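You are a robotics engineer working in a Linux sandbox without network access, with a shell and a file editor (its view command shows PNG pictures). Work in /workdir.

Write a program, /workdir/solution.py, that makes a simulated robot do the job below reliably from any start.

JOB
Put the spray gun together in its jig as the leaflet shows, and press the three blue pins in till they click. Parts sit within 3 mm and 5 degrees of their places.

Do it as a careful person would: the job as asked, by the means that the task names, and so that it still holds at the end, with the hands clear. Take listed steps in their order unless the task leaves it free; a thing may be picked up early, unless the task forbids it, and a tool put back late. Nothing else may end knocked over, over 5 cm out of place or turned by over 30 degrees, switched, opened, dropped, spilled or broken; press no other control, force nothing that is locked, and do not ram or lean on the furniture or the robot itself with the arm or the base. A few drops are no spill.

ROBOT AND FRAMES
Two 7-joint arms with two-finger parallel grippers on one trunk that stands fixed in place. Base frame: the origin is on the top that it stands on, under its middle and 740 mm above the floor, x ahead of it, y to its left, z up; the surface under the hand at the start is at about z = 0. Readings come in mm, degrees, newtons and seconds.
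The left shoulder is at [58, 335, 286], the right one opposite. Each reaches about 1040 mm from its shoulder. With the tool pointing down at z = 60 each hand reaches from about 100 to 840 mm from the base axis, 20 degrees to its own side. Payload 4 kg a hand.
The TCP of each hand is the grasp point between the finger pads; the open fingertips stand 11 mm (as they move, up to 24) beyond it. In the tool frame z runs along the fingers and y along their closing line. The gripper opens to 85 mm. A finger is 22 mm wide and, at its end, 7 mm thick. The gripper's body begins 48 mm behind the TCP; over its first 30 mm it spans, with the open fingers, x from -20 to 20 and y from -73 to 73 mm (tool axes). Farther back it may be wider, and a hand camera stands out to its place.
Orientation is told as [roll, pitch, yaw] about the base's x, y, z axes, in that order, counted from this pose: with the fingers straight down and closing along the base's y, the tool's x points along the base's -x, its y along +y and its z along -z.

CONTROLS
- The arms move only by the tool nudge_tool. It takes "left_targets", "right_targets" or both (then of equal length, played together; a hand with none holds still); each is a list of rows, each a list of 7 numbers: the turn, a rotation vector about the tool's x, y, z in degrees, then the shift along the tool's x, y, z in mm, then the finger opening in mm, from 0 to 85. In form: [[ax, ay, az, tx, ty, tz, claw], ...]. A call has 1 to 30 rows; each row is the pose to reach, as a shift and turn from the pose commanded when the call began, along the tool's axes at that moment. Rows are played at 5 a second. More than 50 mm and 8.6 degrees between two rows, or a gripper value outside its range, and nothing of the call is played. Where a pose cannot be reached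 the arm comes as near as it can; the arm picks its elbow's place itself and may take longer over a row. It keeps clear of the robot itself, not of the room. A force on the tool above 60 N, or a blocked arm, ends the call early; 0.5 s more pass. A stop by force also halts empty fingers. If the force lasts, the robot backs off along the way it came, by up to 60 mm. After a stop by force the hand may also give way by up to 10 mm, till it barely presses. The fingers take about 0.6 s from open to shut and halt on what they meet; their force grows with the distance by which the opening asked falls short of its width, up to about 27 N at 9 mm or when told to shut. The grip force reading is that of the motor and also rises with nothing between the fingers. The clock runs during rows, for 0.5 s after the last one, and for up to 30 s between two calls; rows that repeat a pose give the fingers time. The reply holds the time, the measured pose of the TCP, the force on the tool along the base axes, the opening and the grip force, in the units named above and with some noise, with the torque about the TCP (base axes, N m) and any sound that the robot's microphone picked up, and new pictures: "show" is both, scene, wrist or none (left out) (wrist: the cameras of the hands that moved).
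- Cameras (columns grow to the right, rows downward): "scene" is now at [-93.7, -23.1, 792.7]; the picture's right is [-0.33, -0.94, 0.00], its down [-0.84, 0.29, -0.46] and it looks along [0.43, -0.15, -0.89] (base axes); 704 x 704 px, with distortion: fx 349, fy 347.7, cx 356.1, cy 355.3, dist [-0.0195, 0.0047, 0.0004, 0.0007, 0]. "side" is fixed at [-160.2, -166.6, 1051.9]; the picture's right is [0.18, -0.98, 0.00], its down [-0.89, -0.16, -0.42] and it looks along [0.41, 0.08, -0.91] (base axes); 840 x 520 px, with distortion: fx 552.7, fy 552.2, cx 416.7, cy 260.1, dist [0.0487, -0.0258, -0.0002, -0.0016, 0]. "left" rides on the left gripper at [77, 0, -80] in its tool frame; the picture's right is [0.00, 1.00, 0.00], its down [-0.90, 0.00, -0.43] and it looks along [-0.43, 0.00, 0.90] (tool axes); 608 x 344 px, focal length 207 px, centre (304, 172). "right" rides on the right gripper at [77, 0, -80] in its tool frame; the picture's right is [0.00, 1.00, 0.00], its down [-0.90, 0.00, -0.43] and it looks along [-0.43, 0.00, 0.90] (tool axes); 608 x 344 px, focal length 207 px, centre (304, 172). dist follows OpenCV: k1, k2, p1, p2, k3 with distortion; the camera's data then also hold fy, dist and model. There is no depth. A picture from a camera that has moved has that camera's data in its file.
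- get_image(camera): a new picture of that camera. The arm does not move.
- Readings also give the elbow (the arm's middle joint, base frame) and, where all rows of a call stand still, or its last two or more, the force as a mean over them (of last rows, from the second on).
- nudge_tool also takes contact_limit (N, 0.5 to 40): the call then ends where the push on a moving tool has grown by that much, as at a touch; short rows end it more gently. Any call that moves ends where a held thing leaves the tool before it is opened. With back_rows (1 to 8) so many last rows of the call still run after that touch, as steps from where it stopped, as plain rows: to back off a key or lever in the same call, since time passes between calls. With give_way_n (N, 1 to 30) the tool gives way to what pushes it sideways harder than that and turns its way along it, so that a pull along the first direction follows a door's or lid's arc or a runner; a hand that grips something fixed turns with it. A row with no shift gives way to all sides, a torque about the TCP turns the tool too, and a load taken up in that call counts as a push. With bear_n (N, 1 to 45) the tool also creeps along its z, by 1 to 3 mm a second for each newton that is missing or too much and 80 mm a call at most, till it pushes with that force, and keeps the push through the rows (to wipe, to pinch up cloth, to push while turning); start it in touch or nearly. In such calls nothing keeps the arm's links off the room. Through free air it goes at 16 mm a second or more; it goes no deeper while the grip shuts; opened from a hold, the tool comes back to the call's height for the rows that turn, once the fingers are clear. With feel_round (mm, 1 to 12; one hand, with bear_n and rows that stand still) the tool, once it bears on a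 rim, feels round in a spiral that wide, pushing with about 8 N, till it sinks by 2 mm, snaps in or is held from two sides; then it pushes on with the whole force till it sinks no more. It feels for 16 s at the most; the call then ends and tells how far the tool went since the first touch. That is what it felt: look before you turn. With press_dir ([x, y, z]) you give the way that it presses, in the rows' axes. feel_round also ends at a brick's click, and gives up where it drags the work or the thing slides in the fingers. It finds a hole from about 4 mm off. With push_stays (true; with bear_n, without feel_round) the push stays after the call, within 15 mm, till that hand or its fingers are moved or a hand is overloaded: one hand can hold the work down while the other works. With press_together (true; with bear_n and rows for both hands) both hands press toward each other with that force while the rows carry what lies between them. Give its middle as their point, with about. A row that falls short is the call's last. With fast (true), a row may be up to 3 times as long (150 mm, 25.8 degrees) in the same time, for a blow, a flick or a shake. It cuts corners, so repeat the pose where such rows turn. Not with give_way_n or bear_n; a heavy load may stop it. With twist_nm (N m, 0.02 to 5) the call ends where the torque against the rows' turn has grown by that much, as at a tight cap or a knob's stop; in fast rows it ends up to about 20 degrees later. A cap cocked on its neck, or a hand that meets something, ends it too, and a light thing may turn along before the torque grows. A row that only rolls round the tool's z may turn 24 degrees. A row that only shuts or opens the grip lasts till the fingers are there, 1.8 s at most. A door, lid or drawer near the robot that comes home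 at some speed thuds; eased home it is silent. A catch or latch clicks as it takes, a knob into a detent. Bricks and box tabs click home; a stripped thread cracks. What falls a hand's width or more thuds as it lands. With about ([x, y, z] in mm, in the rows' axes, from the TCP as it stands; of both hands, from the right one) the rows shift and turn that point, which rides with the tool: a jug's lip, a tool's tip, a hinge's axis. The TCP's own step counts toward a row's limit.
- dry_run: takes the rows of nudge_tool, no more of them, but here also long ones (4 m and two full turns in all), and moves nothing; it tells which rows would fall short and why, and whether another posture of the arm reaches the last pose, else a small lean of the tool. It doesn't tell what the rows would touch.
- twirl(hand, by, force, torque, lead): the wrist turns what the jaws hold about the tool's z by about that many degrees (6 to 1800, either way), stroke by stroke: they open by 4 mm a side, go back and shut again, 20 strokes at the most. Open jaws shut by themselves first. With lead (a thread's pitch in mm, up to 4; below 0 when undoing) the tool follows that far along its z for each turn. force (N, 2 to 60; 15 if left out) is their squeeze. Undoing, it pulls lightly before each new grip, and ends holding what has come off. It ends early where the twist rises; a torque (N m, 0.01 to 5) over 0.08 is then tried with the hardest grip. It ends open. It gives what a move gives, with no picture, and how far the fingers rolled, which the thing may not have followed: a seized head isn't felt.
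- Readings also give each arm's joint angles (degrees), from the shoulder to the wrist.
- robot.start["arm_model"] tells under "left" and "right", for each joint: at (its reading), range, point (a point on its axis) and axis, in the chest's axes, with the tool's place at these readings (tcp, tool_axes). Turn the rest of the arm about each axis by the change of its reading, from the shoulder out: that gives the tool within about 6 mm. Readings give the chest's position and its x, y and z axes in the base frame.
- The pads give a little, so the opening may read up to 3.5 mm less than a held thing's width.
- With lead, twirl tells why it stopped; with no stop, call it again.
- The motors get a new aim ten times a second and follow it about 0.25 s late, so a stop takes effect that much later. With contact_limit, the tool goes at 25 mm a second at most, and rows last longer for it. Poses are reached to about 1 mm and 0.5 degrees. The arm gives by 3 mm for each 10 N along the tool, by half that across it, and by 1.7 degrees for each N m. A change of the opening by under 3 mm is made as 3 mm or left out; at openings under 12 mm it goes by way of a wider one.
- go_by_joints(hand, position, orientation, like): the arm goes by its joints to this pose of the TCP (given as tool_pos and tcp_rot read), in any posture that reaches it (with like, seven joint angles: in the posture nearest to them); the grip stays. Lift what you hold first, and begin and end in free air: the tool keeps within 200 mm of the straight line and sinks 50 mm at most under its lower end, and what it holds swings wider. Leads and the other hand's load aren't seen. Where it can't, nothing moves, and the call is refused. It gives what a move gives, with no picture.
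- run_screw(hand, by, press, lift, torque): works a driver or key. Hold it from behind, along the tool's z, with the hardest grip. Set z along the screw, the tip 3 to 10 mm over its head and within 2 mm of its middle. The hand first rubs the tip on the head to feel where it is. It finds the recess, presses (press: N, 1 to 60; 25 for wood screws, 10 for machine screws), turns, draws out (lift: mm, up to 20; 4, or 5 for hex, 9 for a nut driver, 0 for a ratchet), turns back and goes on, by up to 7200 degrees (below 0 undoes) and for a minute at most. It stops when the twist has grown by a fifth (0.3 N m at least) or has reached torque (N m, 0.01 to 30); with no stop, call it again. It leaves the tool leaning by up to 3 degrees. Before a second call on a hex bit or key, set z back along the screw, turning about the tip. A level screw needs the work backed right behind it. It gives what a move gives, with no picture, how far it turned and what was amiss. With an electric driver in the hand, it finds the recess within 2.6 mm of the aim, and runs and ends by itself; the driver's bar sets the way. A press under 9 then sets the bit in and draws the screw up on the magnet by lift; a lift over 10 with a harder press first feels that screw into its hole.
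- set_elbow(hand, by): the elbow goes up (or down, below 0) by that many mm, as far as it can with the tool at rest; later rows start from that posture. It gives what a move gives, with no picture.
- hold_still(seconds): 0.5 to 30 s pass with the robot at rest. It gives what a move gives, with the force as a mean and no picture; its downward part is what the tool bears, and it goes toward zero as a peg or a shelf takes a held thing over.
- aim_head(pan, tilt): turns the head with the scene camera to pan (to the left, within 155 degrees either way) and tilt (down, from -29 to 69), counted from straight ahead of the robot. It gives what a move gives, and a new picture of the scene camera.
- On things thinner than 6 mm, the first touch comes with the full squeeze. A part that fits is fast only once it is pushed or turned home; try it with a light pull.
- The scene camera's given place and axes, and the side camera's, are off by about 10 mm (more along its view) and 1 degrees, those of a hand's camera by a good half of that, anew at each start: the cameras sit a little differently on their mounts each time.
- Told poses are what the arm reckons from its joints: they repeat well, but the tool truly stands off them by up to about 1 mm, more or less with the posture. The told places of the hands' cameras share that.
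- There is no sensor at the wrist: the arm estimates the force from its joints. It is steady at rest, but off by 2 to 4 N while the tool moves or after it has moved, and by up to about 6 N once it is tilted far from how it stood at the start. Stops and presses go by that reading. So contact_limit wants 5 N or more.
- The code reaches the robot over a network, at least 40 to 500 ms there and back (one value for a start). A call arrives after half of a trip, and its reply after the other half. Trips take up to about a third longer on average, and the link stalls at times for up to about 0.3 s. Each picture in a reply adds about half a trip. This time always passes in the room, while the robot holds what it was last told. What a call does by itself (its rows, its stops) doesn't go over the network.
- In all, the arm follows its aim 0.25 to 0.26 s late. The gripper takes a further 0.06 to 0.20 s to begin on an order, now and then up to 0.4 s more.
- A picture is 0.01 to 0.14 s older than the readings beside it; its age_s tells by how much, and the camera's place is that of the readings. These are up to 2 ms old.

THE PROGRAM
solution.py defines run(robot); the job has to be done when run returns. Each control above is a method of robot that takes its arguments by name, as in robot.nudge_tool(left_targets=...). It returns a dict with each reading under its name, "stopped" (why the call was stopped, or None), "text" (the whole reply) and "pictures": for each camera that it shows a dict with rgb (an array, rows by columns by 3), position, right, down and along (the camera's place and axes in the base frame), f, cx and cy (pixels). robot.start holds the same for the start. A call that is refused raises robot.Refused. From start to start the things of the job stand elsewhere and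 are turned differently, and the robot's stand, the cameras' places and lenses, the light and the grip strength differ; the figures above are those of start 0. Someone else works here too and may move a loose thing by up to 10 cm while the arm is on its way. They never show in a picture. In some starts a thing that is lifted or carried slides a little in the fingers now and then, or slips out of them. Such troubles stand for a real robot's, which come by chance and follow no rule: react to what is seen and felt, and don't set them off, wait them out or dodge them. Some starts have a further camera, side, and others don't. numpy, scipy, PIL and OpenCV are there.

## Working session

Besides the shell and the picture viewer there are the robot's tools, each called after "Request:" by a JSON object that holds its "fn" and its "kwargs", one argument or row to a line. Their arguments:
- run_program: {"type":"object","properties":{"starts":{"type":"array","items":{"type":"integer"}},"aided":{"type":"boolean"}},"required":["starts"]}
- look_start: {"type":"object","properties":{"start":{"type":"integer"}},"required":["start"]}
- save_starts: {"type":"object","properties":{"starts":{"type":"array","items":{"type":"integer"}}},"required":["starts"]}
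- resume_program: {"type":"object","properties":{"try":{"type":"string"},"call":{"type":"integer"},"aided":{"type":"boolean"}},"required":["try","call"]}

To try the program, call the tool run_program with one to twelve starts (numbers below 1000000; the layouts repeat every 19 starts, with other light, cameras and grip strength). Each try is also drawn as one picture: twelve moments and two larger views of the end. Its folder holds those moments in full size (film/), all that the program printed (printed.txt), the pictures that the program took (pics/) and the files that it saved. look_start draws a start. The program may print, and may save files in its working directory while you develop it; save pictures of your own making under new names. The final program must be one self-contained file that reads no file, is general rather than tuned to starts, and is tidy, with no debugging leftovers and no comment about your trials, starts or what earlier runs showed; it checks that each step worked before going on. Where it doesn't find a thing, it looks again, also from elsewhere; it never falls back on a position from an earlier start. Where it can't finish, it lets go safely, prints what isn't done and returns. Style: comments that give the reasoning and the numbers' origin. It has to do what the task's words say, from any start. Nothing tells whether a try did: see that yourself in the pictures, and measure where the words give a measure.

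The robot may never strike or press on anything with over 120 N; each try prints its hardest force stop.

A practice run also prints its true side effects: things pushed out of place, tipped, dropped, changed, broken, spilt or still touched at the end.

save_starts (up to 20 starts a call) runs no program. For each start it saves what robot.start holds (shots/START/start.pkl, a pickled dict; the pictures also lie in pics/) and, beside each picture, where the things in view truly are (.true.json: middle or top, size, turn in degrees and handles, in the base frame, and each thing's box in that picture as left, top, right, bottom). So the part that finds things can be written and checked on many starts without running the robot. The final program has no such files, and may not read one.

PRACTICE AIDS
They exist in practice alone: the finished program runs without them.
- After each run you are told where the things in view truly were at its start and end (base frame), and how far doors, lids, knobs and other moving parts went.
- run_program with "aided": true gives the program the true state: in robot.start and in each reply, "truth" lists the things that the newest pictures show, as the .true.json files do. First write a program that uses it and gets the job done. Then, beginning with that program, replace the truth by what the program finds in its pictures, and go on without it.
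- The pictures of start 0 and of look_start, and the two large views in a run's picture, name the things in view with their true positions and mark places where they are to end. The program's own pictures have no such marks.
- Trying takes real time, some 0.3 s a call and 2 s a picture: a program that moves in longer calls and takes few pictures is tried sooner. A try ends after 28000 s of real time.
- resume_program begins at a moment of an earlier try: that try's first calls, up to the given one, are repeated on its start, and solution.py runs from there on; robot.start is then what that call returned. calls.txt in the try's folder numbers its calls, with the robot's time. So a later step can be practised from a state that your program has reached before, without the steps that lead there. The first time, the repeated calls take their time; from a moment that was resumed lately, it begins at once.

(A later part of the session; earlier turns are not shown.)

```bash
cd /workdir && cat runs/041_start113/log.txt | cut -c1-220 | tail -n +221 | grep -v "    fit v" | head -150
```

```text
    options (310.4,-265.3,41.2|[ -4.6  -7.5 -90.5]) 0 lD0:3.8 lF1:18.8 lF6:18.8 lF3:19.7 rub 0.0
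  #103 318s l go (265.7,-270.5,106.2|189,-0,1) q[71,54,-1,57,2,68,-81]  
  #105 324s l nu (265.4,-270.5,61.9|189,0,1) gap 19.5 F[1, -2, 0]  
  #106 325s l nu (265.3,-270.2,61.6|189,0,1) gap 11.6 F[0, -2, 0]  
  #107 327s l nu (264.9,-269.8,80.1|189,0,1) gap 11.6 F[0, -1, -3] off[-0.4  0.2 10.9]  
      TRUTH gun valve [227, -204, 48, -91, 8]
  #108 328s l go (291.1,-230.1,77.8|195,0,0) q[67,52,0,68,0,60,-82] off[-0.7  0.6 11.1]  
      TRUTH gun valve [246, -169, 46, -85, 8]
  #109 331s l nu (291.5,-230.6,57.0|195,0,0) gap 11.6 F[0, 0, 0] off[-0.2  0.2 11.1]  
      TRUTH gun valve [247, -169, 25, -85, 8]
      TRUTH trigger spring [320, -228, 21, -90, 7]
    lower valve short 0.8
  #110 333s l nu (291.3,-230.4,55.9|195,0,0) gap 18.2 F[0, 0, 0] off[ 3.1  0.3 11.1]  
      TRUTH gun valve [250, -168, 24, -85, 9]
      TRUTH trigger spring [318, -229, 20, -89, 13]
  #111 336s l nu (291.4,-230.5,101.2|195,0,0) gap 85.1 F[0, -1, 0]  
ACROSS -26 70 5
Setback: put across.
===== valve at call 111
  #112 339s l go (219.9,-210.1,165.9|150,-0,25) q[85,33,1,95,30,42,-75]  
    sits valve False
    options (335.0,-221.8,35.7|[  0.    0.  -84.8]) 120 lD0:3.4 lF1:16.5 lF6:16.5 lF2:18.3 rub 1.7
  #114 342s l go (217.4,-151.4,182.0|150,-0,25) q[84,25,0,105,33,39,-78]  
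    options (350.2,-224.7,5.5|[  3.    8.9 -77.5]) 0 lD0:inf rF1:inf rF2:inf rF3:inf rub 93.8
Setback: no hand can take the valve as it lies.
===== valve at call 115
  #116 346s l go (219.3,-210.2,165.3|150,-0,25) q[84,33,0,95,31,42,-76]  
    sits valve False
    options (350.2,-224.7,5.5|[  3.    8.9 -77.5]) 120 lD0:3.8 lF1:16.8 lF6:16.8 lF2:18.8 rub 93.8
  #118 349s l go (227.1,-166.9,165.2|150,-0,25) q[84,28,1,104,33,37,-78]  
    options (339.9,-219.8,30.9|[ -7.1  -5.6 -84.3]) 0 lD0:5.7 lF22:21.2 lF23:21.6 rF22:24.0 rub 1.1
  #120 354s l go (298.0,-229.1,98.5|196,-0,-3) q[66,52,0,65,-3,64,-80]  
  #122 359s l nu (296.7,-229.4,54.5|196,-0,-2) gap 19.5 F[1, 0, 0]  
  #123 360s l nu (296.7,-229.3,54.6|196,-0,-2) gap 11.6 F[0, 0, 0]  
      TRUTH trigger [254, -250, 20, -89, 0]
      TRUTH trigger spring [318, -230, 20, -89, 15]
  #124 362s l nu (296.3,-229.7,81.1|196,0,-2) gap 11.6 F[0, -1, -2] off[-0.6 -0.  11.2]  
      TRUTH gun valve [249, -169, 50, -84, 9]
      TRUTH trigger spring [320, -230, 20, -89, 30]
  #125 364s l go (288.6,-292.2,78.1|190,0,0) q[70,60,1,49,-1,70,-79] off[-0.4  0.2 11.2]  
      TRUTH gun valve [249, -227, 46, -90, 8]
  #127 369s l nu (288.6,-295.8,41.2|190,-9,1) gap 11.6 F[0, 0, 1] off[-1.1 -0.4  1.4]  
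      TRUTH gun valve [248, -227, 20, -90, 0]
    lower valve short 1.0
  #128 371s l nu (288.6,-295.4,42.6|190,-9,1) gap 18.2 F[0, -1, 1] off[-1.1  0.3  3.7]  
  #129 374s l nu (288.5,-297.9,84.9|190,-9,1) gap 85.1 F[-1, -1, 0]  
    sits valve True
===== cover at call 130
    options (396.3,-594.4,0.0|[  -0.   -0. -147.]) 120 rD2:inf lD0:inf lD1:inf lD2:inf rub 462.2
   TRAVEL FAILED 130 (345.9,-509.3,110.4|120,-0,55) the arm finds no free way
    options (-196.6,668.0,0.0|[  0.   0. 126.]) 120 lD0:3.2 lD2:5.1 lF3:16.3 lF8:16.3 rub 228.8
   TRAVEL FAILED 130 (-226.5,652.1,145.9|210,0,25) the arm finds no free way
  #131 388s l go (228.2,193.0,218.6|174,-4,0) q[126,34,120,130,-27,70,14]  
  #132 394s l go (172.4,640.3,339.9|160,0,0) q[6,14,95,99,-14,83,111]  
    options (263.7,-248.0,0.0|[0. 0. 0.]) 120 lF8:17.0 lF3:17.2 lF13:17.3 lF18:17.3 rub 83.9
  #139 413s l go (204.0,205.0,242.9|155,0,13) q[143,42,151,138,-28,71,44]  
  #140 418s l go (229.5,-144.0,165.2|151,-0,23) q[116,34,52,107,-19,35,-30]  
  #141 420s l go (235.5,-231.4,145.7|150,-0,25) q[101,39,30,92,0,36,-50]  
    options (238.9,-299.9,0.0|[0. 0. 0.]) 120 lF13:17.6 lF18:17.6 lF8:17.7 lF3:18.4 rub 27.9
  #143 426s l go (223.3,-270.6,145.9|120,0,25) q[78,37,0,92,16,28,-31]  
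    options (238.9,-99.8,0.0|[0. 0. 0.]) 120 lD0:2.9 lD2:4.5 lD1:6.4 rD2:6.8 rub 0.0
  #145 431s l go (223.3,-70.6,146.0|120,-0,25) q[51,20,-25,128,57,16,-66]  
    options (268.5,-241.5,17.4|[ -0.3   3.  -90.1]) 0 lF5:22.9 lF9:22.9 lF4:23.1 lF10:23.1 rub 1.5
  #147 438s l go (287.1,-293.2,85.0|192,-0,-17) q[59,65,-13,41,-4,78,-75]  
  #149 444s l nu (278.6,-300.6,33.3|192,-0,-15) gap 58.4 F[1, -1, 1]  
  #150 446s l nu (278.7,-300.4,33.4|192,-0,-15) gap 44.6 F[-1, 0, 1]  
  #151 448s l nu (278.8,-301.0,73.7|192,0,-15) gap 44.6 F[0, 0, -4] off[-2.7 -1.  -4.1]  
      TRUTH safety catch [198, -278, 60, -91, 2]
      TRUTH trigger [254, -250, 60, -89, 0]
      TRUTH gun valve [249, -228, 60, -90, 0]
      TRUTH trigger spring [320, -231, 60, -89, 30]
      TRUTH gun shell [264, -249, 60, -90, 0]
  #152 452s l go (176.8,-97.8,72.8|222,-0,-15) q[64,35,0,111,-27,33,-84] off[-2.9 -1.1 -3.7]  
      TRUTH safety catch [95, -116, 58, -62, 2]
      TRUTH trigger [130, -65, 59, -60, 1]
      TRUTH gun valve [114, -48, 59, -60, 1]
      TRUTH trigger spring [178, -16, 60, -60, 30]
      TRUTH gun shell [138, -60, 59, -60, 0]
  #153 457s l nu (177.3,-98.3,27.4|222,-0,-15) gap 44.6 F[-1, -1, -4] off[-2.3 -1.1 -4.3] TOUCH 
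      TRUTH safety catch [95, -117, 13, -61, 2]
      TRUTH trigger [130, -65, 14, -60, 0]
      TRUTH gun valve [115, -49, 14, -60, 0]
      TRUTH trigger spring [178, -16, 14, -60, 30]
      TRUTH gun shell [139, -60, 14, -60, 0]
    lower cover short 1.7
  #154 458s l nu (177.3,-98.5,27.5|222,-0,-15) gap 50.8 F[0, -1, 1] off[-2.2 -1.2 -4.2]  
  #155 461s l nu (180.9,-95.8,71.7|222,-0,-15) gap 84.8 F[-1, -1, 0]  
    options (139.6,-59.0,0.0|[  0.   0. -60.]) 120 lD0:2.7 lD2:4.5 lD1:5.8 rD2:7.0 rub 0.2
  #156 465s l go (134.5,-83.4,121.7|214,0,12) q[88,32,1,102,12,53,-128]  
  #157 467s l go (110.9,-76.8,145.6|210,0,25) q[88,36,-15,96,29,70,-147]  
    options (139.5,-59.4,0.3|[  0.   -0.  -60.2]) 0 lD0:3.5 lD2:5.2 lD1:6.6 rD2:7.8 rub 0.4
  #159 472s l go (249.4,-269.2,118.0|195,-0,4) q[69,54,-13,58,15,70,-96]  
  #160 474s l go (272.8,-301.6,112.4|192,0,0) q[71,59,0,45,0,76,-83]  
    sits safety catch False
  #162 478s l go (180.6,-247.2,83.2|120,0,25) q[83,40,0,101,32,18,-52]  
    sits safety catch False
Setback: the safety catch has shifted.
===== safety catch at call 163
  #164 481s l go (180.7,-247.2,82.9|120,0,25) q[83,40,0,101,32,18,-52]  
    sits safety catch False
    options (186.4,-283.2,9.1|[ -0.  -0. -90.]) 120 lD1:4.6 lF8:17.6 lF4:19.7 lF10:19.7 rub 1.1
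  #166 482s l go (180.7,-246.1,81.9|120,0,25) q[83,40,0,102,32,18,-52]  
    options (310.5,782.9,0.0|[  0.   0. 141.]) 120 lD1:3.3 lD0:13.7 lF3:16.5 lF8:16.9 rub 3.9
  #168 499s l go (237.7,356.6,253.3|137,0,11) q[-112,41,-133,132,27,70,9]  
  #169 504s l go (278.4,786.8,153.5|150,0,0) q[-82,39,-30,86,21,61,78]  
  #170 507s l go (278.3,786.6,73.3|150,0,25) q[-94,51,-27,86,-5,53,108]  
    options (173.3,357.7,0.0|[  0.   0. -15.]) 120 lF17:25.9 lF21:26.1 rF62:29.9 lD0:inf rub 54.4
  #172 512s l go (148.2,587.2,232.6|90,0,25) q[-123,37,-71,103,19,85,134]  
  #173 515s l go (199.2,387.9,218.7|30,-0,25) q[-90,27,-84,124,15,77,145]  
  #174 517s l go (199.5,388.1,131.8|30,-0,25) q[-72,32,-63,132,22,59,142]  
    options (157.7,228.0,0.0|[ -0.  -0. -99.]) 120 rF8:20.0 lF12:21.1 lF6:21.3 rF4:22.2 rub 65.3
  #176 523s l go (172.9,640.2,340.2|70,0,0) q[-134,28,-96,96,28,88,146]  
  #177 530s r go (162.1,-207.7,271.1|200,0,0) q[141,41,146,129,-22,87,34]  
  #178 537s r go (153.0,203.8,196.6|202,0,1) q[97,38,29,77,-17,69,-45]  
  #179 541s r go (153.3,203.1,73.6|240,0,25) q[86,37,0,111,50,14,-73]  
  #181 550s r go (158.7,-35.0,244.3|200,0,0) q[144,19,91,116,-20,66,-23]  
  #182 557s r go (168.2,-423.7,305.5|200,0,-0) q[87,30,160,124,-10,84,96]  
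  #183 561s r go (173.1,-640.3,340.2|200,-0,0) q[7,14,95,99,-14,83,111]  
    options (310.5,715.9,0.0|[  0.   0. 156.]) 120 lF5:21.6 lF7:24.4 lF11:24.8 lF62:27.5 rub 25.7
  #186 570s l go (295.3,732.3,73.4|120,-0,25) q[-86,51,-26,84,0,63,127]  
    options (163.9,306.2,0.0|[  0.   0. 174.]) 120 rF10:22.2 rF12:24.3 lF102:24.4 rF20:25.4 rub 39.4
  #190 580s l go (172.3,640.0,340.2|160,-0,-0) q[-136,21,-88,96,21,84,66]  
  #191 588s r go (179.8,-209.3,291.2|248,0,12) q[142,38,160,130,-24,87,91]  
  #192 594s r go (186.5,221.2,192.1|-65,-0,24) q[96,35,45,94,-55,58,86]  
  #193 596s r go (186.7,264.4,131.9|-60,0,25) q[83,42,25,89,-52,49,88]  
    options (225.3,-66.7,0.0|[  -0.    -0.  -112.5]) 120 lD1:6.4 lD0:16.3 rF3:16.4 rF8:16.4 rub 169.9
  #197 613s r go (176.8,-339.0,320.3|-67,0,8) q[-119,37,-143,121,13,89,84]  
  #198 617s r go (173.0,-640.2,339.9|-70,0,0) q[-134,28,-96,96,28,88,146]  
  #199 621s l go (228.7,243.7,190.1|70,0,14) q[-71,36,-109,136,26,54,55]  
  #200 627s l go (273.0,-65.3,73.0|0,0,25) q[41,47,-12,89,-12,61,136]  
    options (271.8,-259.8,0.0|[0. 0. 0.]) 120 lD1:3.8 lD0:14.3 lF3:17.3 lF8:17.6 rub 47.1
  #202 632s l go (280.0,-180.2,123.4|45,0,25) q[45,42,-13,87,-22,49,94]  
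  #203 634s l go (281.7,-218.5,72.9|60,0,25) q[56,46,0,90,-37,39,92]  
    options (436.9,-311.7,0.0|[0. 0. 0.]) 120 lF22:25.3 lF23:29.5 rF20:31.7 lF20:32.2 rub 138.1
  #205 639s l go (330.5,-253.6,73.0|111,0,25) q[72,45,13,92,-32,21,31]  
  #206 645s l go (395.2,-299.8,73.5|180,-0,25) q[80,64,23,51,3,59,-73]  
    options (436.9,-111.7,0.0|[0. 0. 0.]) 120 lF23:30.1 lF22:31.8 rF23:35.9 rF22:36.5 rub 157.9
  #208 649s l go (389.4,-219.8,69.2|180,-0,31) q[80,53,13,78,28,44,-92]  
  #209 652s l go (380.4,-100.1,61.8|180,-0,40) q[84,46,15,107,63,32,-130]  
    options (57.0,-111.7,0.0|[0. 0. 0.]) 120 lD1:11.3 lD0:13.3 lF3:16.7 lF5:18.6 rub 70.8
  #211 657s l go (125.9,-111.0,125.0|225,0,18) q[89,38,-1,90,14,65,-143]  
  #212 659s l go (40.9,-114.1,79.9|240,0,10) q[96,40,1,95,5,54,-158]  
  #214 663s l go (87.8,-134.1,130.2|240,0,10) q[90,37,1,88,5,63,-152]  
  #215 664s l go (87.4,-133.8,79.8|240,0,10) q[91,42,2,91,5,56,-152]  
    options (88.3,-130.9,0.0|[ -0.   -0.  -61.7]) 0 lD0:inf lD1:inf rF3:inf rF4:inf rub 253.6
Setback: no hand can take the safety catch as it lies.
===== safety catch at call 216
    options (88.3,-130.9,0.0|[ -0.   -0.  -61.7]) 120 lD1:3.3 lD0:13.3 lF3:16.3 lF8:16.3 rub 255.4
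  #217 669s l go (86.7,-134.0,130.0|240,0,10) q[90,37,0,89,6,63,-153]  
  #218 670s l go (87.0,-133.7,79.4|240,0,10) q[90,42,0,91,6,56,-154]  
```

```bash
cd /workdir && cat src/g_grips.py && cat src/c_parts.py
```

```text
# ----------------------------------------------------------------------------
# How each part is held, and where it goes.
# ----------------------------------------------------------------------------


@dataclasses.dataclass(eq=False)
class Grip:
    pose: np.ndarray  # the tool's, in the part's frame
    width: float  # of the part between the pads
    opening: float  # with which the fingers come down
    cost: float
    rest: int = 0  # in which of its rests the part is put down from this grip
    cant: float = 0.0  # by how many degrees its closing line slopes

    def points(self):
        """The hand's skin as it comes down, and the fingertips once they have all but closed."""
        return np.vstack([hand_points(round(self.opening)), tip_points(round(self.width) + 4)])

    def slant(self, pose):
        """By how many degrees a part at this pose lies aslant between the pads."""
        return np.degrees(np.arcsin(np.clip((pose @ self.pose)[2, 1], -1, 1))) - self.cant

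    def tool(self, pose):
        """Where the tool goes for a part at this pose: it doesn't follow the part's slant."""
        tool = pose @ self.pose
        turn = -self.slant(pose) * unit(np.cross(tool[:3, 1], UP))
        return about(carry(tool, tip_beyond(self.width) * UP), 0, turn) @ tool

    def suits(self, pose):
        """Whether the hand then comes from above, meets it about square and stays off the bench."""
        across, _, along, height = (pose @ self.pose)[2]
        return (abs(self.slant(pose)) < 20 and along < -0.3
                and height + tip_beyond(self.width) * along - 11 * abs(across) > -1.5)


@dataclasses.dataclass(eq=False)
class Part:
    name: str
    shape: Shape
    edges: list  # the shapes that are fitted to pictures
    rests: list  # the poses in which it lies on the level z = 0, the usual one first
    grips: list  # these leave the fingers room in the shell
    ferry: list  # with these grips the part can only be moved to another spot on the bench
    places: list  # in the jig's frame; more than one where the part is round
    engage: float  # how far above its place it first meets something
    play: float  # how far it may be off to the side and still go down
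    snag: float = 2.8  # how far short of its place it may stop; on a rib it would be 4.5 mm short
    drop: float = 0.0  # how far above its place it is let go
    passing: list = ()  # grips of the toppled part, from which the other hand takes it over

    @property
    def small(self):
        """Whether it is the spring or a pin: these are round about their x axis, and roll."""
        return len(self.places) > 1

    def stands(self, pose):
        """Whether it is a small part on its end."""
        return self.small and abs(pose[2, 0]) > 0.7

    def lying_at(self, spot, rest=0):
        """Its pose on the bench with its middle over the spot."""
        pose = self.rests[rest]
        return shifted(pose, (spot - carry(pose, self.shape.middle)) * [1, 1, 0])


def pinches(x, y, headings, low, width, leans=(0,), cost=0.0, room=7):
    """Grips with the fingertips' middle at (x, y) and their lowest corner at z = low.

    The camera is toward the heading; the fingers come down with room mm to spare each side.
    A leaning pad's corner is lower than its middle, which is 11 mm from it.
    """
    back = frame((0, 0, -tip_beyond(width)))
    return [Grip(tool_pose((x, y, low + 11 * abs(np.sin(np.radians(lean)))), heading, lean) @ back,
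                 width, width + 2 * room, cost + abs(lean) / 8)
            for heading in headings for lean in leans]


def nips(x, headings, low, width, leans, cost=0.0, room=7, y=0):
    """Leaning grips of a round thing that lies along x, with the pads' lower corners alone.

    What these corners cover at the height of its axis has its middle at (x, y).
    """
    grips = []
    for heading, lean in itertools.product(headings, leans):
        angle = np.radians(abs(lean))
        ahead = (11 * np.cos(angle) + low / np.tan(2 * angle)) * np.sign(lean)
        tips = carry(flat(x, y, heading), (ahead, 0, 0))
        grips += pinches(*tips[:2], [heading], low, width, [lean], cost, room)
    return grips


def all_round(shape, low, slack=0.0):
    """Upright grips of a small part that lies along x, from all sides, for a tight spot.

    Square on, they are surest.  The part is wider than its shape by slack.
    """
    grips = []
    for heading, aside in itertools.product(range(0, 360, 15), (0, 4, -4)):
        along, across, _ = carry(flat(0, 0, -heading), shape.corners).T
        x, y, _ = carry(flat(0, 0, heading), (along.mean() + aside, midway(across), 0))
        cost = 4 * abs(np.sin(np.radians([heading, 2 * heading]))).sum() + abs(aside) / 4
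        grips += pinches(x, y, [heading], low, np.ptp(across) + slack, (0,), cost + 1, 3.5)
    return grips


def canted(grips, depth):
    """Upright grips of a pipe, rolled about its axis, which is depth mm above the fingertips.

    At 30 degrees, one finger stays above that axis, clear of what may lie right beside the pipe.
    """
    return [dataclasses.replace(grip, cant=-roll, pose=grip.pose @ about(
        (tip_beyond(grip.width) - depth) * UP, 0, (roll, 0, 0)))
            for grip in grips for roll in (30, -30)]


def lying(height):
    return flat(0, 0, 0, height)


def on_end(height):
    """With x upward."""
    return frame((0, 0, height), (0, -90, 0))


def toppled(shape, heading=None):
    """On the side that faces this heading, with its top toward -x; or else upside down."""
    pose = (frame(turn=(180, 0, 0)) if heading is None
            else frame(turn=(0, -90, 0)) @ flat(0, 0, 180 - heading))
    return shifted(pose, -carry(pose, shape.corners)[:, 2].min() * UP)


def regrasped(grips, pose, rest=0):
    """Grips that were laid out round the part at this pose, in the part's own frame."""
    return [dataclasses.replace(grip, pose=inverse(pose) @ grip.pose, rest=rest) for grip in grips]


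def tumbling(rest):
    """Grips across the ends of the catch on this side, for a quarter turn about the pads.

    Taken by its top it can be stood up; taken by its bottom, brought down from its back.
    The ends are round, with their axes 4 mm up, and the catch is 19 mm thick.  Where there
    is no room for that, it is first taken out by its faces.
    """
    across = carry(CATCH_RESTS[rest], CATCH.corners)[:, 1]
    pose, width = shifted(CATCH_RESTS[rest], (0, -midway(across), -4.2)), np.ptp(across)
    by_top = nips(-14.5, [0], -3, width, [60]) + nips(-16.5, [180], -3, width, [-30])
    others = nips(-4.5, [180], -3, width, [60])
    for y, low in itertools.product((0, 9, -9), (-2, 3)):
        others += pinches(-9.5, y, [90, 270], low, 19, LEANS[:3], 16 + abs(y) / 3 + low / 2, room=5)
    return regrasped(by_top, pose) + regrasped(others, pose, rest)


def offering(rest):
    """Grips at either end of the toppled trigger, with the camera turned away from its middle."""
    pose, grips = TRIGGER_RESTS[rest], []
    width = 12 if abs(pose[2, 2]) > 0.5 else 19
    for end in (flat(0.3, -100, 277.4, 9.5), flat(-2.2, -21, 84, 9.5)):  # along the blade there
        grips += pinches(*(pose @ end)[:2, 3], [yaw_of(pose @ end)], 3, width, (0, 20, -20))
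    return regrasped(grips, pose, rest)


LEANS = (0, 15, -15, 30, -30)
# A part that has fallen may lie on any side of its hull.
CATCH_RESTS = [lying(0)] + [toppled(CATCH, heading) for heading in (15.7, 155.5, 259.5, None)]
TRIGGER_RESTS = [lying(0)] + [toppled(TRIGGER, heading) for heading in (0.1, 182.3, None)]

# The catch is held high on its thumb lever, so that the fingertips stay above the shell's rim.
CATCH_PART = Part(
    "safety catch", CATCH, [CATCH], CATCH_RESTS,
    grips=pinches(-3.55, 20.2, [-80], 10.5, 9, (0, 10, -10), room=5),
    ferry=(pinches(-3.7, 21, [-80, 100], 5, 9, LEANS, room=5)
           + pinches(-2.1, 11.7, [10, 190], 4, 38, LEANS, 2, room=5)
           + tumbling(1) + tumbling(2) + tumbling(3)),
    places=[flat(*CATCH_POST, 0, FLOOR)], engage=TOP - FLOOR, play=0.7)

# The trigger is held by its blade, where the fingers come down in the shell's window.
SECTIONS = [(0, 4, 90, 17), (-2.7, -25, 84, 12), (-3.5, -52, 92.3, 12), (-2.6, -70, 92.3, 12),
            (0.9, -105, 97.4, 12)]  # x, y, heading and width along it; its middle is at y = -52
TRIGGER_PART = Part(
    "trigger", TRIGGER, [TRIGGER], TRIGGER_RESTS,
    grips=(pinches(-3.2, -30, [84], 4, 12, LEANS[:3], room=6)
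           + pinches(-3.5, -50, [92.3], 4, 12, LEANS[:3], 2, room=6)),
    ferry=[grip for x, y, heading, width in SECTIONS for grip in
           pinches(x, y, [heading, heading + 180], 4, width, LEANS, abs(y + 52) / 20, room=5)],
    places=[flat(*TRIGGER_POST, 0, FLOOR)], engage=TOP - FLOOR, play=0.7, snag=3.5,
    passing=offering(1) + offering(2) + offering(3))

# The fingertips reach just under the spring's axis, and so stay above the pocket's sides.
# Between the rib and the trigger's arm it has 2.5 mm to spare.
SPRING_PART = Part(
    "spring", SPRING, [SPRING], [lying(5.5), on_end(12.5)],
    grips=pinches(0, 0, [0, 180], -2.3, 11, room=4),
    ferry=(all_round(SPRING, -2.6, 1.7) + nips(0, [0, 180], -2.8, 11, LEANS[1:], room=4)
           + [grip for y in (0, 2.5, -2.5)
              for grip in nips(0, [90, 270], -2, 25, (40, -40), 4, 3.5, y)]
           + nips(7.5, [0], -3.5, 11, [-30], 8)),  # this one lays it down if it stands on end
    places=[flat(-19.8, 55, yaw, RIM) for yaw in (0, 180)], engage=15, play=0.65, drop=0.8)

# The valve is held by its inlet pipe, near its centre of mass and between two ribs.  By its
# other pipe it would roll in the fingers.
VALVE_PART = Part(
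    "valve", VALVE, [BRASS], [lying(9.5)],
    grips=pinches(5.1, -44.5, [99.8], -3, 12, room=4),
    ferry=(pinches(5.1, -44.5, [99.8, -80.2], -7, 12, LEANS)
           + pinches(9.5, -70, [99.8, -80.2], -7, 12, LEANS, 5)
           + canted(pinches(6, -50, [99.8, -80.2], -3.5, 12, cost=3, room=4), 3.5)),
    places=[flat(39, 67.3, 0, RIM)], engage=12, play=0.7, drop=0.5)

# The cover is held across the handle, with one finger in the window.  Where it misses a post or
# a boss, it stops about 4 mm short or more.
COVER_PART = Part(
    "cover", COVER, [COVER, LABEL], [lying(0)],
    grips=pinches(53.6, 7.5, [101.8], 2.5, 44.2, (0, 12, -12), room=6),
    ferry=(pinches(53.6, 7.5, [101.8, -78.2], 2, 44.2, LEANS)
           + pinches(-5, 59.3, [0, 180], 2, 62, LEANS, 1)),
    places=[flat(0, 0, 0, RIM)], engage=TOP - RIM, play=0.7, snag=2.0)

# A pin is taken by its head from behind, so that a quarter turn about the pads stands it up
# with its shaft free.  It is 26.8 mm long, and is let go with its tip 10 mm under the cover's top.
PIN_PARTS = [Part(
    f"pin {number}", PIN, [PIN], [lying(5.75), on_end(0)],
    grips=[dataclasses.replace(grip, cost=cost)
           for grip, cost in zip(nips(2, [0], -4.5, 11.5, (60, 52)), (0, 2))],
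    ferry=(pinches(4.5, 0, [0, 180], -4, 11.5) + nips(4.5, [0, 180], -4.5, 11.5, LEANS[1:])
           + all_round(PIN, -4)
           + nips(24, [0], -4.5, 4.8, [-30], 15)),  # this one lays it down if it stands on its head
    places=[flat(*hole, yaw, TOP + 26.8 - 10) @ frame(turn=(0, 90, 0))
            for yaw in range(0, 360, 20)],
    engage=10, play=1.3) for number, hole in enumerate(PIN_HOLES, 1)]

PARTS = [CATCH_PART, TRIGGER_PART, SPRING_PART, VALVE_PART, COVER_PART] + PIN_PARTS


# ----------------------------------------------------------------------------
# The kit.  Sizes are measured from hand-camera pictures of the parts.  Each part's
# frame is parallel to the gun's when it is in place: the muzzle points along -x,
# the grip hangs along -y, z = 0 is the bench and the origin the jig's middle.
# ----------------------------------------------------------------------------


class Shape:
    """A union of convex pieces, each given by its corners, and of flat faces.

    colour names its class of pixels; rgb @ tint falls by least_step or more at its edge.
    """

    def __init__(self, pieces, colour=None, tint=None, least_step=8, faces=()):
        self.pieces, self.faces = pieces, faces
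        self.colour, self.least_step = colour, least_step
        self.tint = None if tint is None else np.float32(tint)
        self.corners = np.vstack(pieces)
        self.middle = midway(self.corners)
        self.size = np.ptp(self.corners, axis=0).max()

    def top(self, pose):
        return carry(pose, self.corners)[:, 2].max()

    def area(self):
        """Seen from above, in square mm."""
        above = Camera(frame((0, 0, 1e4), (180, 0, 0)), 1e4, 250, np.array([500, 500]))
        return float(above.mask(self, np.eye(4)).sum())


def lift(xy, z):
    return np.c_[xy, np.full(len(xy), z)]


def circle(x, y, radius):
    angles = np.arange(20) * np.pi / 10
    return np.c_[x + radius * np.cos(angles), y + radius * np.sin(angles)]


def bar(a, b, radius, z0, z1):
    """An upright bar with round ends at a and b."""
    rim = np.vstack([circle(*a, radius), circle(*b, radius)])
    return np.vstack([lift(rim, z0), lift(rim, z1)])


def box(xs, ys, zs):
    return np.array([(x, y, z) for x in xs for y in ys for z in zs], float)


def rod(x, y, heading, profile):
    """A level turned piece from (x, y, 0) on; profile holds (distance, radius)."""
    rings = [np.c_[np.full(20, along), circle(0, 0, radius)] for along, radius in profile]
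    return carry(flat(x, y, heading), np.vstack(rings))


def slab(polygons, profile, *look):
    """A plate with windows; profile holds (inset of the edge, z)."""
    def inset(corners, by):
        normals = unit(np.roll(corners, -1, 0) - corners)[:, ::-1] * [-1, 1]
        mitre = normals + np.roll(normals, 1, 0)
        return corners + by * mitre / (mitre * normals).sum(1)[:, None]

    faces = [[lift(inset(p, by), z) for p in polygons] for by, z in profile]
    walls = [np.array([face[j][i] for face in faces for i in (k - 1, k)])
             for j, p in enumerate(polygons) for k in range(len(p))]
    return Shape(walls, *look, faces=faces)


OUTLINE = np.array([(-92.9, 89.0), (-92.5, 47.5), (-62.6, 45.1), (-51.9, 32.2), (-34.2, -67.1),
                    (-15.6, -91.5), (51.9, -91.5), (95.1, -82.3), (71.4, 30.4), (75.0, 75.1),
                    (59.0, 91.2)])
WINDOW = np.array([(-39.2, 28.3), (26.8, 28.3), (46.5, -67.6), (-22.2, -67.6)])
POCKET = np.array([(-33.2, 48.7), (-8.3, 48.7), (-8.3, 61.5), (-33.2, 61.5)])  # of the spring
CATCH_POST, TRIGGER_POST = (35.2, -79.0), (1.2, 42.4)
PIN_HOLES = [(-72.9, 58.1), (63.2, 63.3), (79.1, -67.0)]
SEAT, FLOOR, BED, RIM = 6.0, 10.0, 14.5, 20.0  # the shell's underside, floor, pocket and rim
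LEVER, TOP = 29.0, 34.0  # the tops of catch and trigger on their posts; those of posts and cover

PLATE = Shape([box((-106.7, 106.7), (-102.7, 102.7), (0, SEAT))], "white", (1, 0, 0), 20)
SHELL = slab([OUTLINE, WINDOW], [(1, SEAT), (0, 7), (0, RIM)], "dark", (-1, -1, -1), 60)
GUN = slab([OUTLINE, WINDOW], [(1, SEAT), (0, 7), (0, 33), (1, TOP)], "dark", (-1, -1, -1), 60)
RIBS = [bar((x, a), (x, b), 1, 0, RIM) for x, a, b in ((-34, 48, 62), (21, 60, 68), (53, 55, 80))]
BOSSES = [bar(hole, hole, 5, 0, RIM) for hole in PIN_HOLES]
GUARD = bar((-45, 26), (-28, -66), 5, 0, RIM)
# The shell as the fingers meet it, by height: floor, the pocket's sides, walls and ribs, posts.
RELIEF = [slab([OUTLINE, WINDOW], [(0, FLOOR)]),
          Shape([bar((-34, y), (-10, y), 1, 0, 17) for y in (48, 62)]),
          Shape(slab([OUTLINE, WINDOW], [(2.5, 0), (0, RIM)]).pieces + BOSSES + RIBS + [GUARD]),
          Shape([bar(post, post, 2.5, 0, TOP) for post in (CATCH_POST, TRIGGER_POST)])]
COVER = slab([OUTLINE, WINDOW], [(0, 0), (0, 13), (1, 14)], "dark", (0.8, -2, 0.8), 10)
LABEL = Shape([box((-50.4, 20.4), (64.0, 80.6), (14,))], "white", (1, 1, 1), 60)
CATCH = Shape([bar((0, 0), (0, 0), 7.1, 0, 19), bar((0, 0), (-4.6, 26), 4.5, 0.5, 18.5),
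               bar((0, 0), (-17, 0), 4, 0.5, 18.5)], "yellow", (1, 0, -1), 20)
BLADE = [(0, 14), (0, 0), (-4, -37.5), (-2.2, -81.4), (2.7, -119.2)]
TRIGGER = Shape([bar((0, 0), (0, 0), 8.5, 0, 19)]
                + [bar(a, b, 6, 0, 19) for a, b in zip(BLADE, BLADE[1:])], "red", (1, -1, 0), 20)
# The origin of a lever is under its bore, the valve's in the middle of its brass block, and a
# pin's on the top of its head.  A tube is given by its outer end and its heading.
TUBES = [(-137.9, 8.5, 180.0), (25.8, -164.35, -80.2)]
NOZZLES = [rod(*end, profile) for end in TUBES for profile in
           ([(0, 8.4), (1, 9.35), (7.4, 9.35), (8.4, 8.4)], [(8.4, 7.1), (18.4, 7.1), (19.4, 6.1)])]
PIPES = Shape([rod(*end, [(-length, 6), (0, 6)]) for end, length in zip(TUBES, (125, 152))])
VALVE = Shape([box((-13.5, 13.5), (-14.7, 14.7), (-9.4, 9.4))] + NOZZLES + PIPES.pieces, "metal")
# Steel and the sides of the block mirror what is round them; these edges are the clean ones.
BRASS = Shape([box((-13.5, 13.5), (-14.7, 14.7), (9.4,))] + NOZZLES, "yellow", (1, 0, -1), 20)
PIN = Shape([rod(0, 0, 0, [(0, 4.35), (1.4, 5.75), (9, 5.75)]),
             rod(0, 0, 0, [(5, 2.4), (25, 2.4), (26.8, 1.2)])], "blue", (-1, 0, 1), 15)
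STUB = Shape([PIN.pieces[0], rod(0, 0, 0, [(5, 2.4), (18, 2.4)])], "blue")  # what shows over a hole
BLOCK = Shape([box((-54.75, 54.75), (-37.75, 37.75), (0, 20))], "wood", (1, -0.75, 0), 12)
SPRING = Shape([rod(0, 0, 0, [(-11.5, 4.8), (11.5, 4.8)])], "coil")  # as it shows; it is 25 x 11
```

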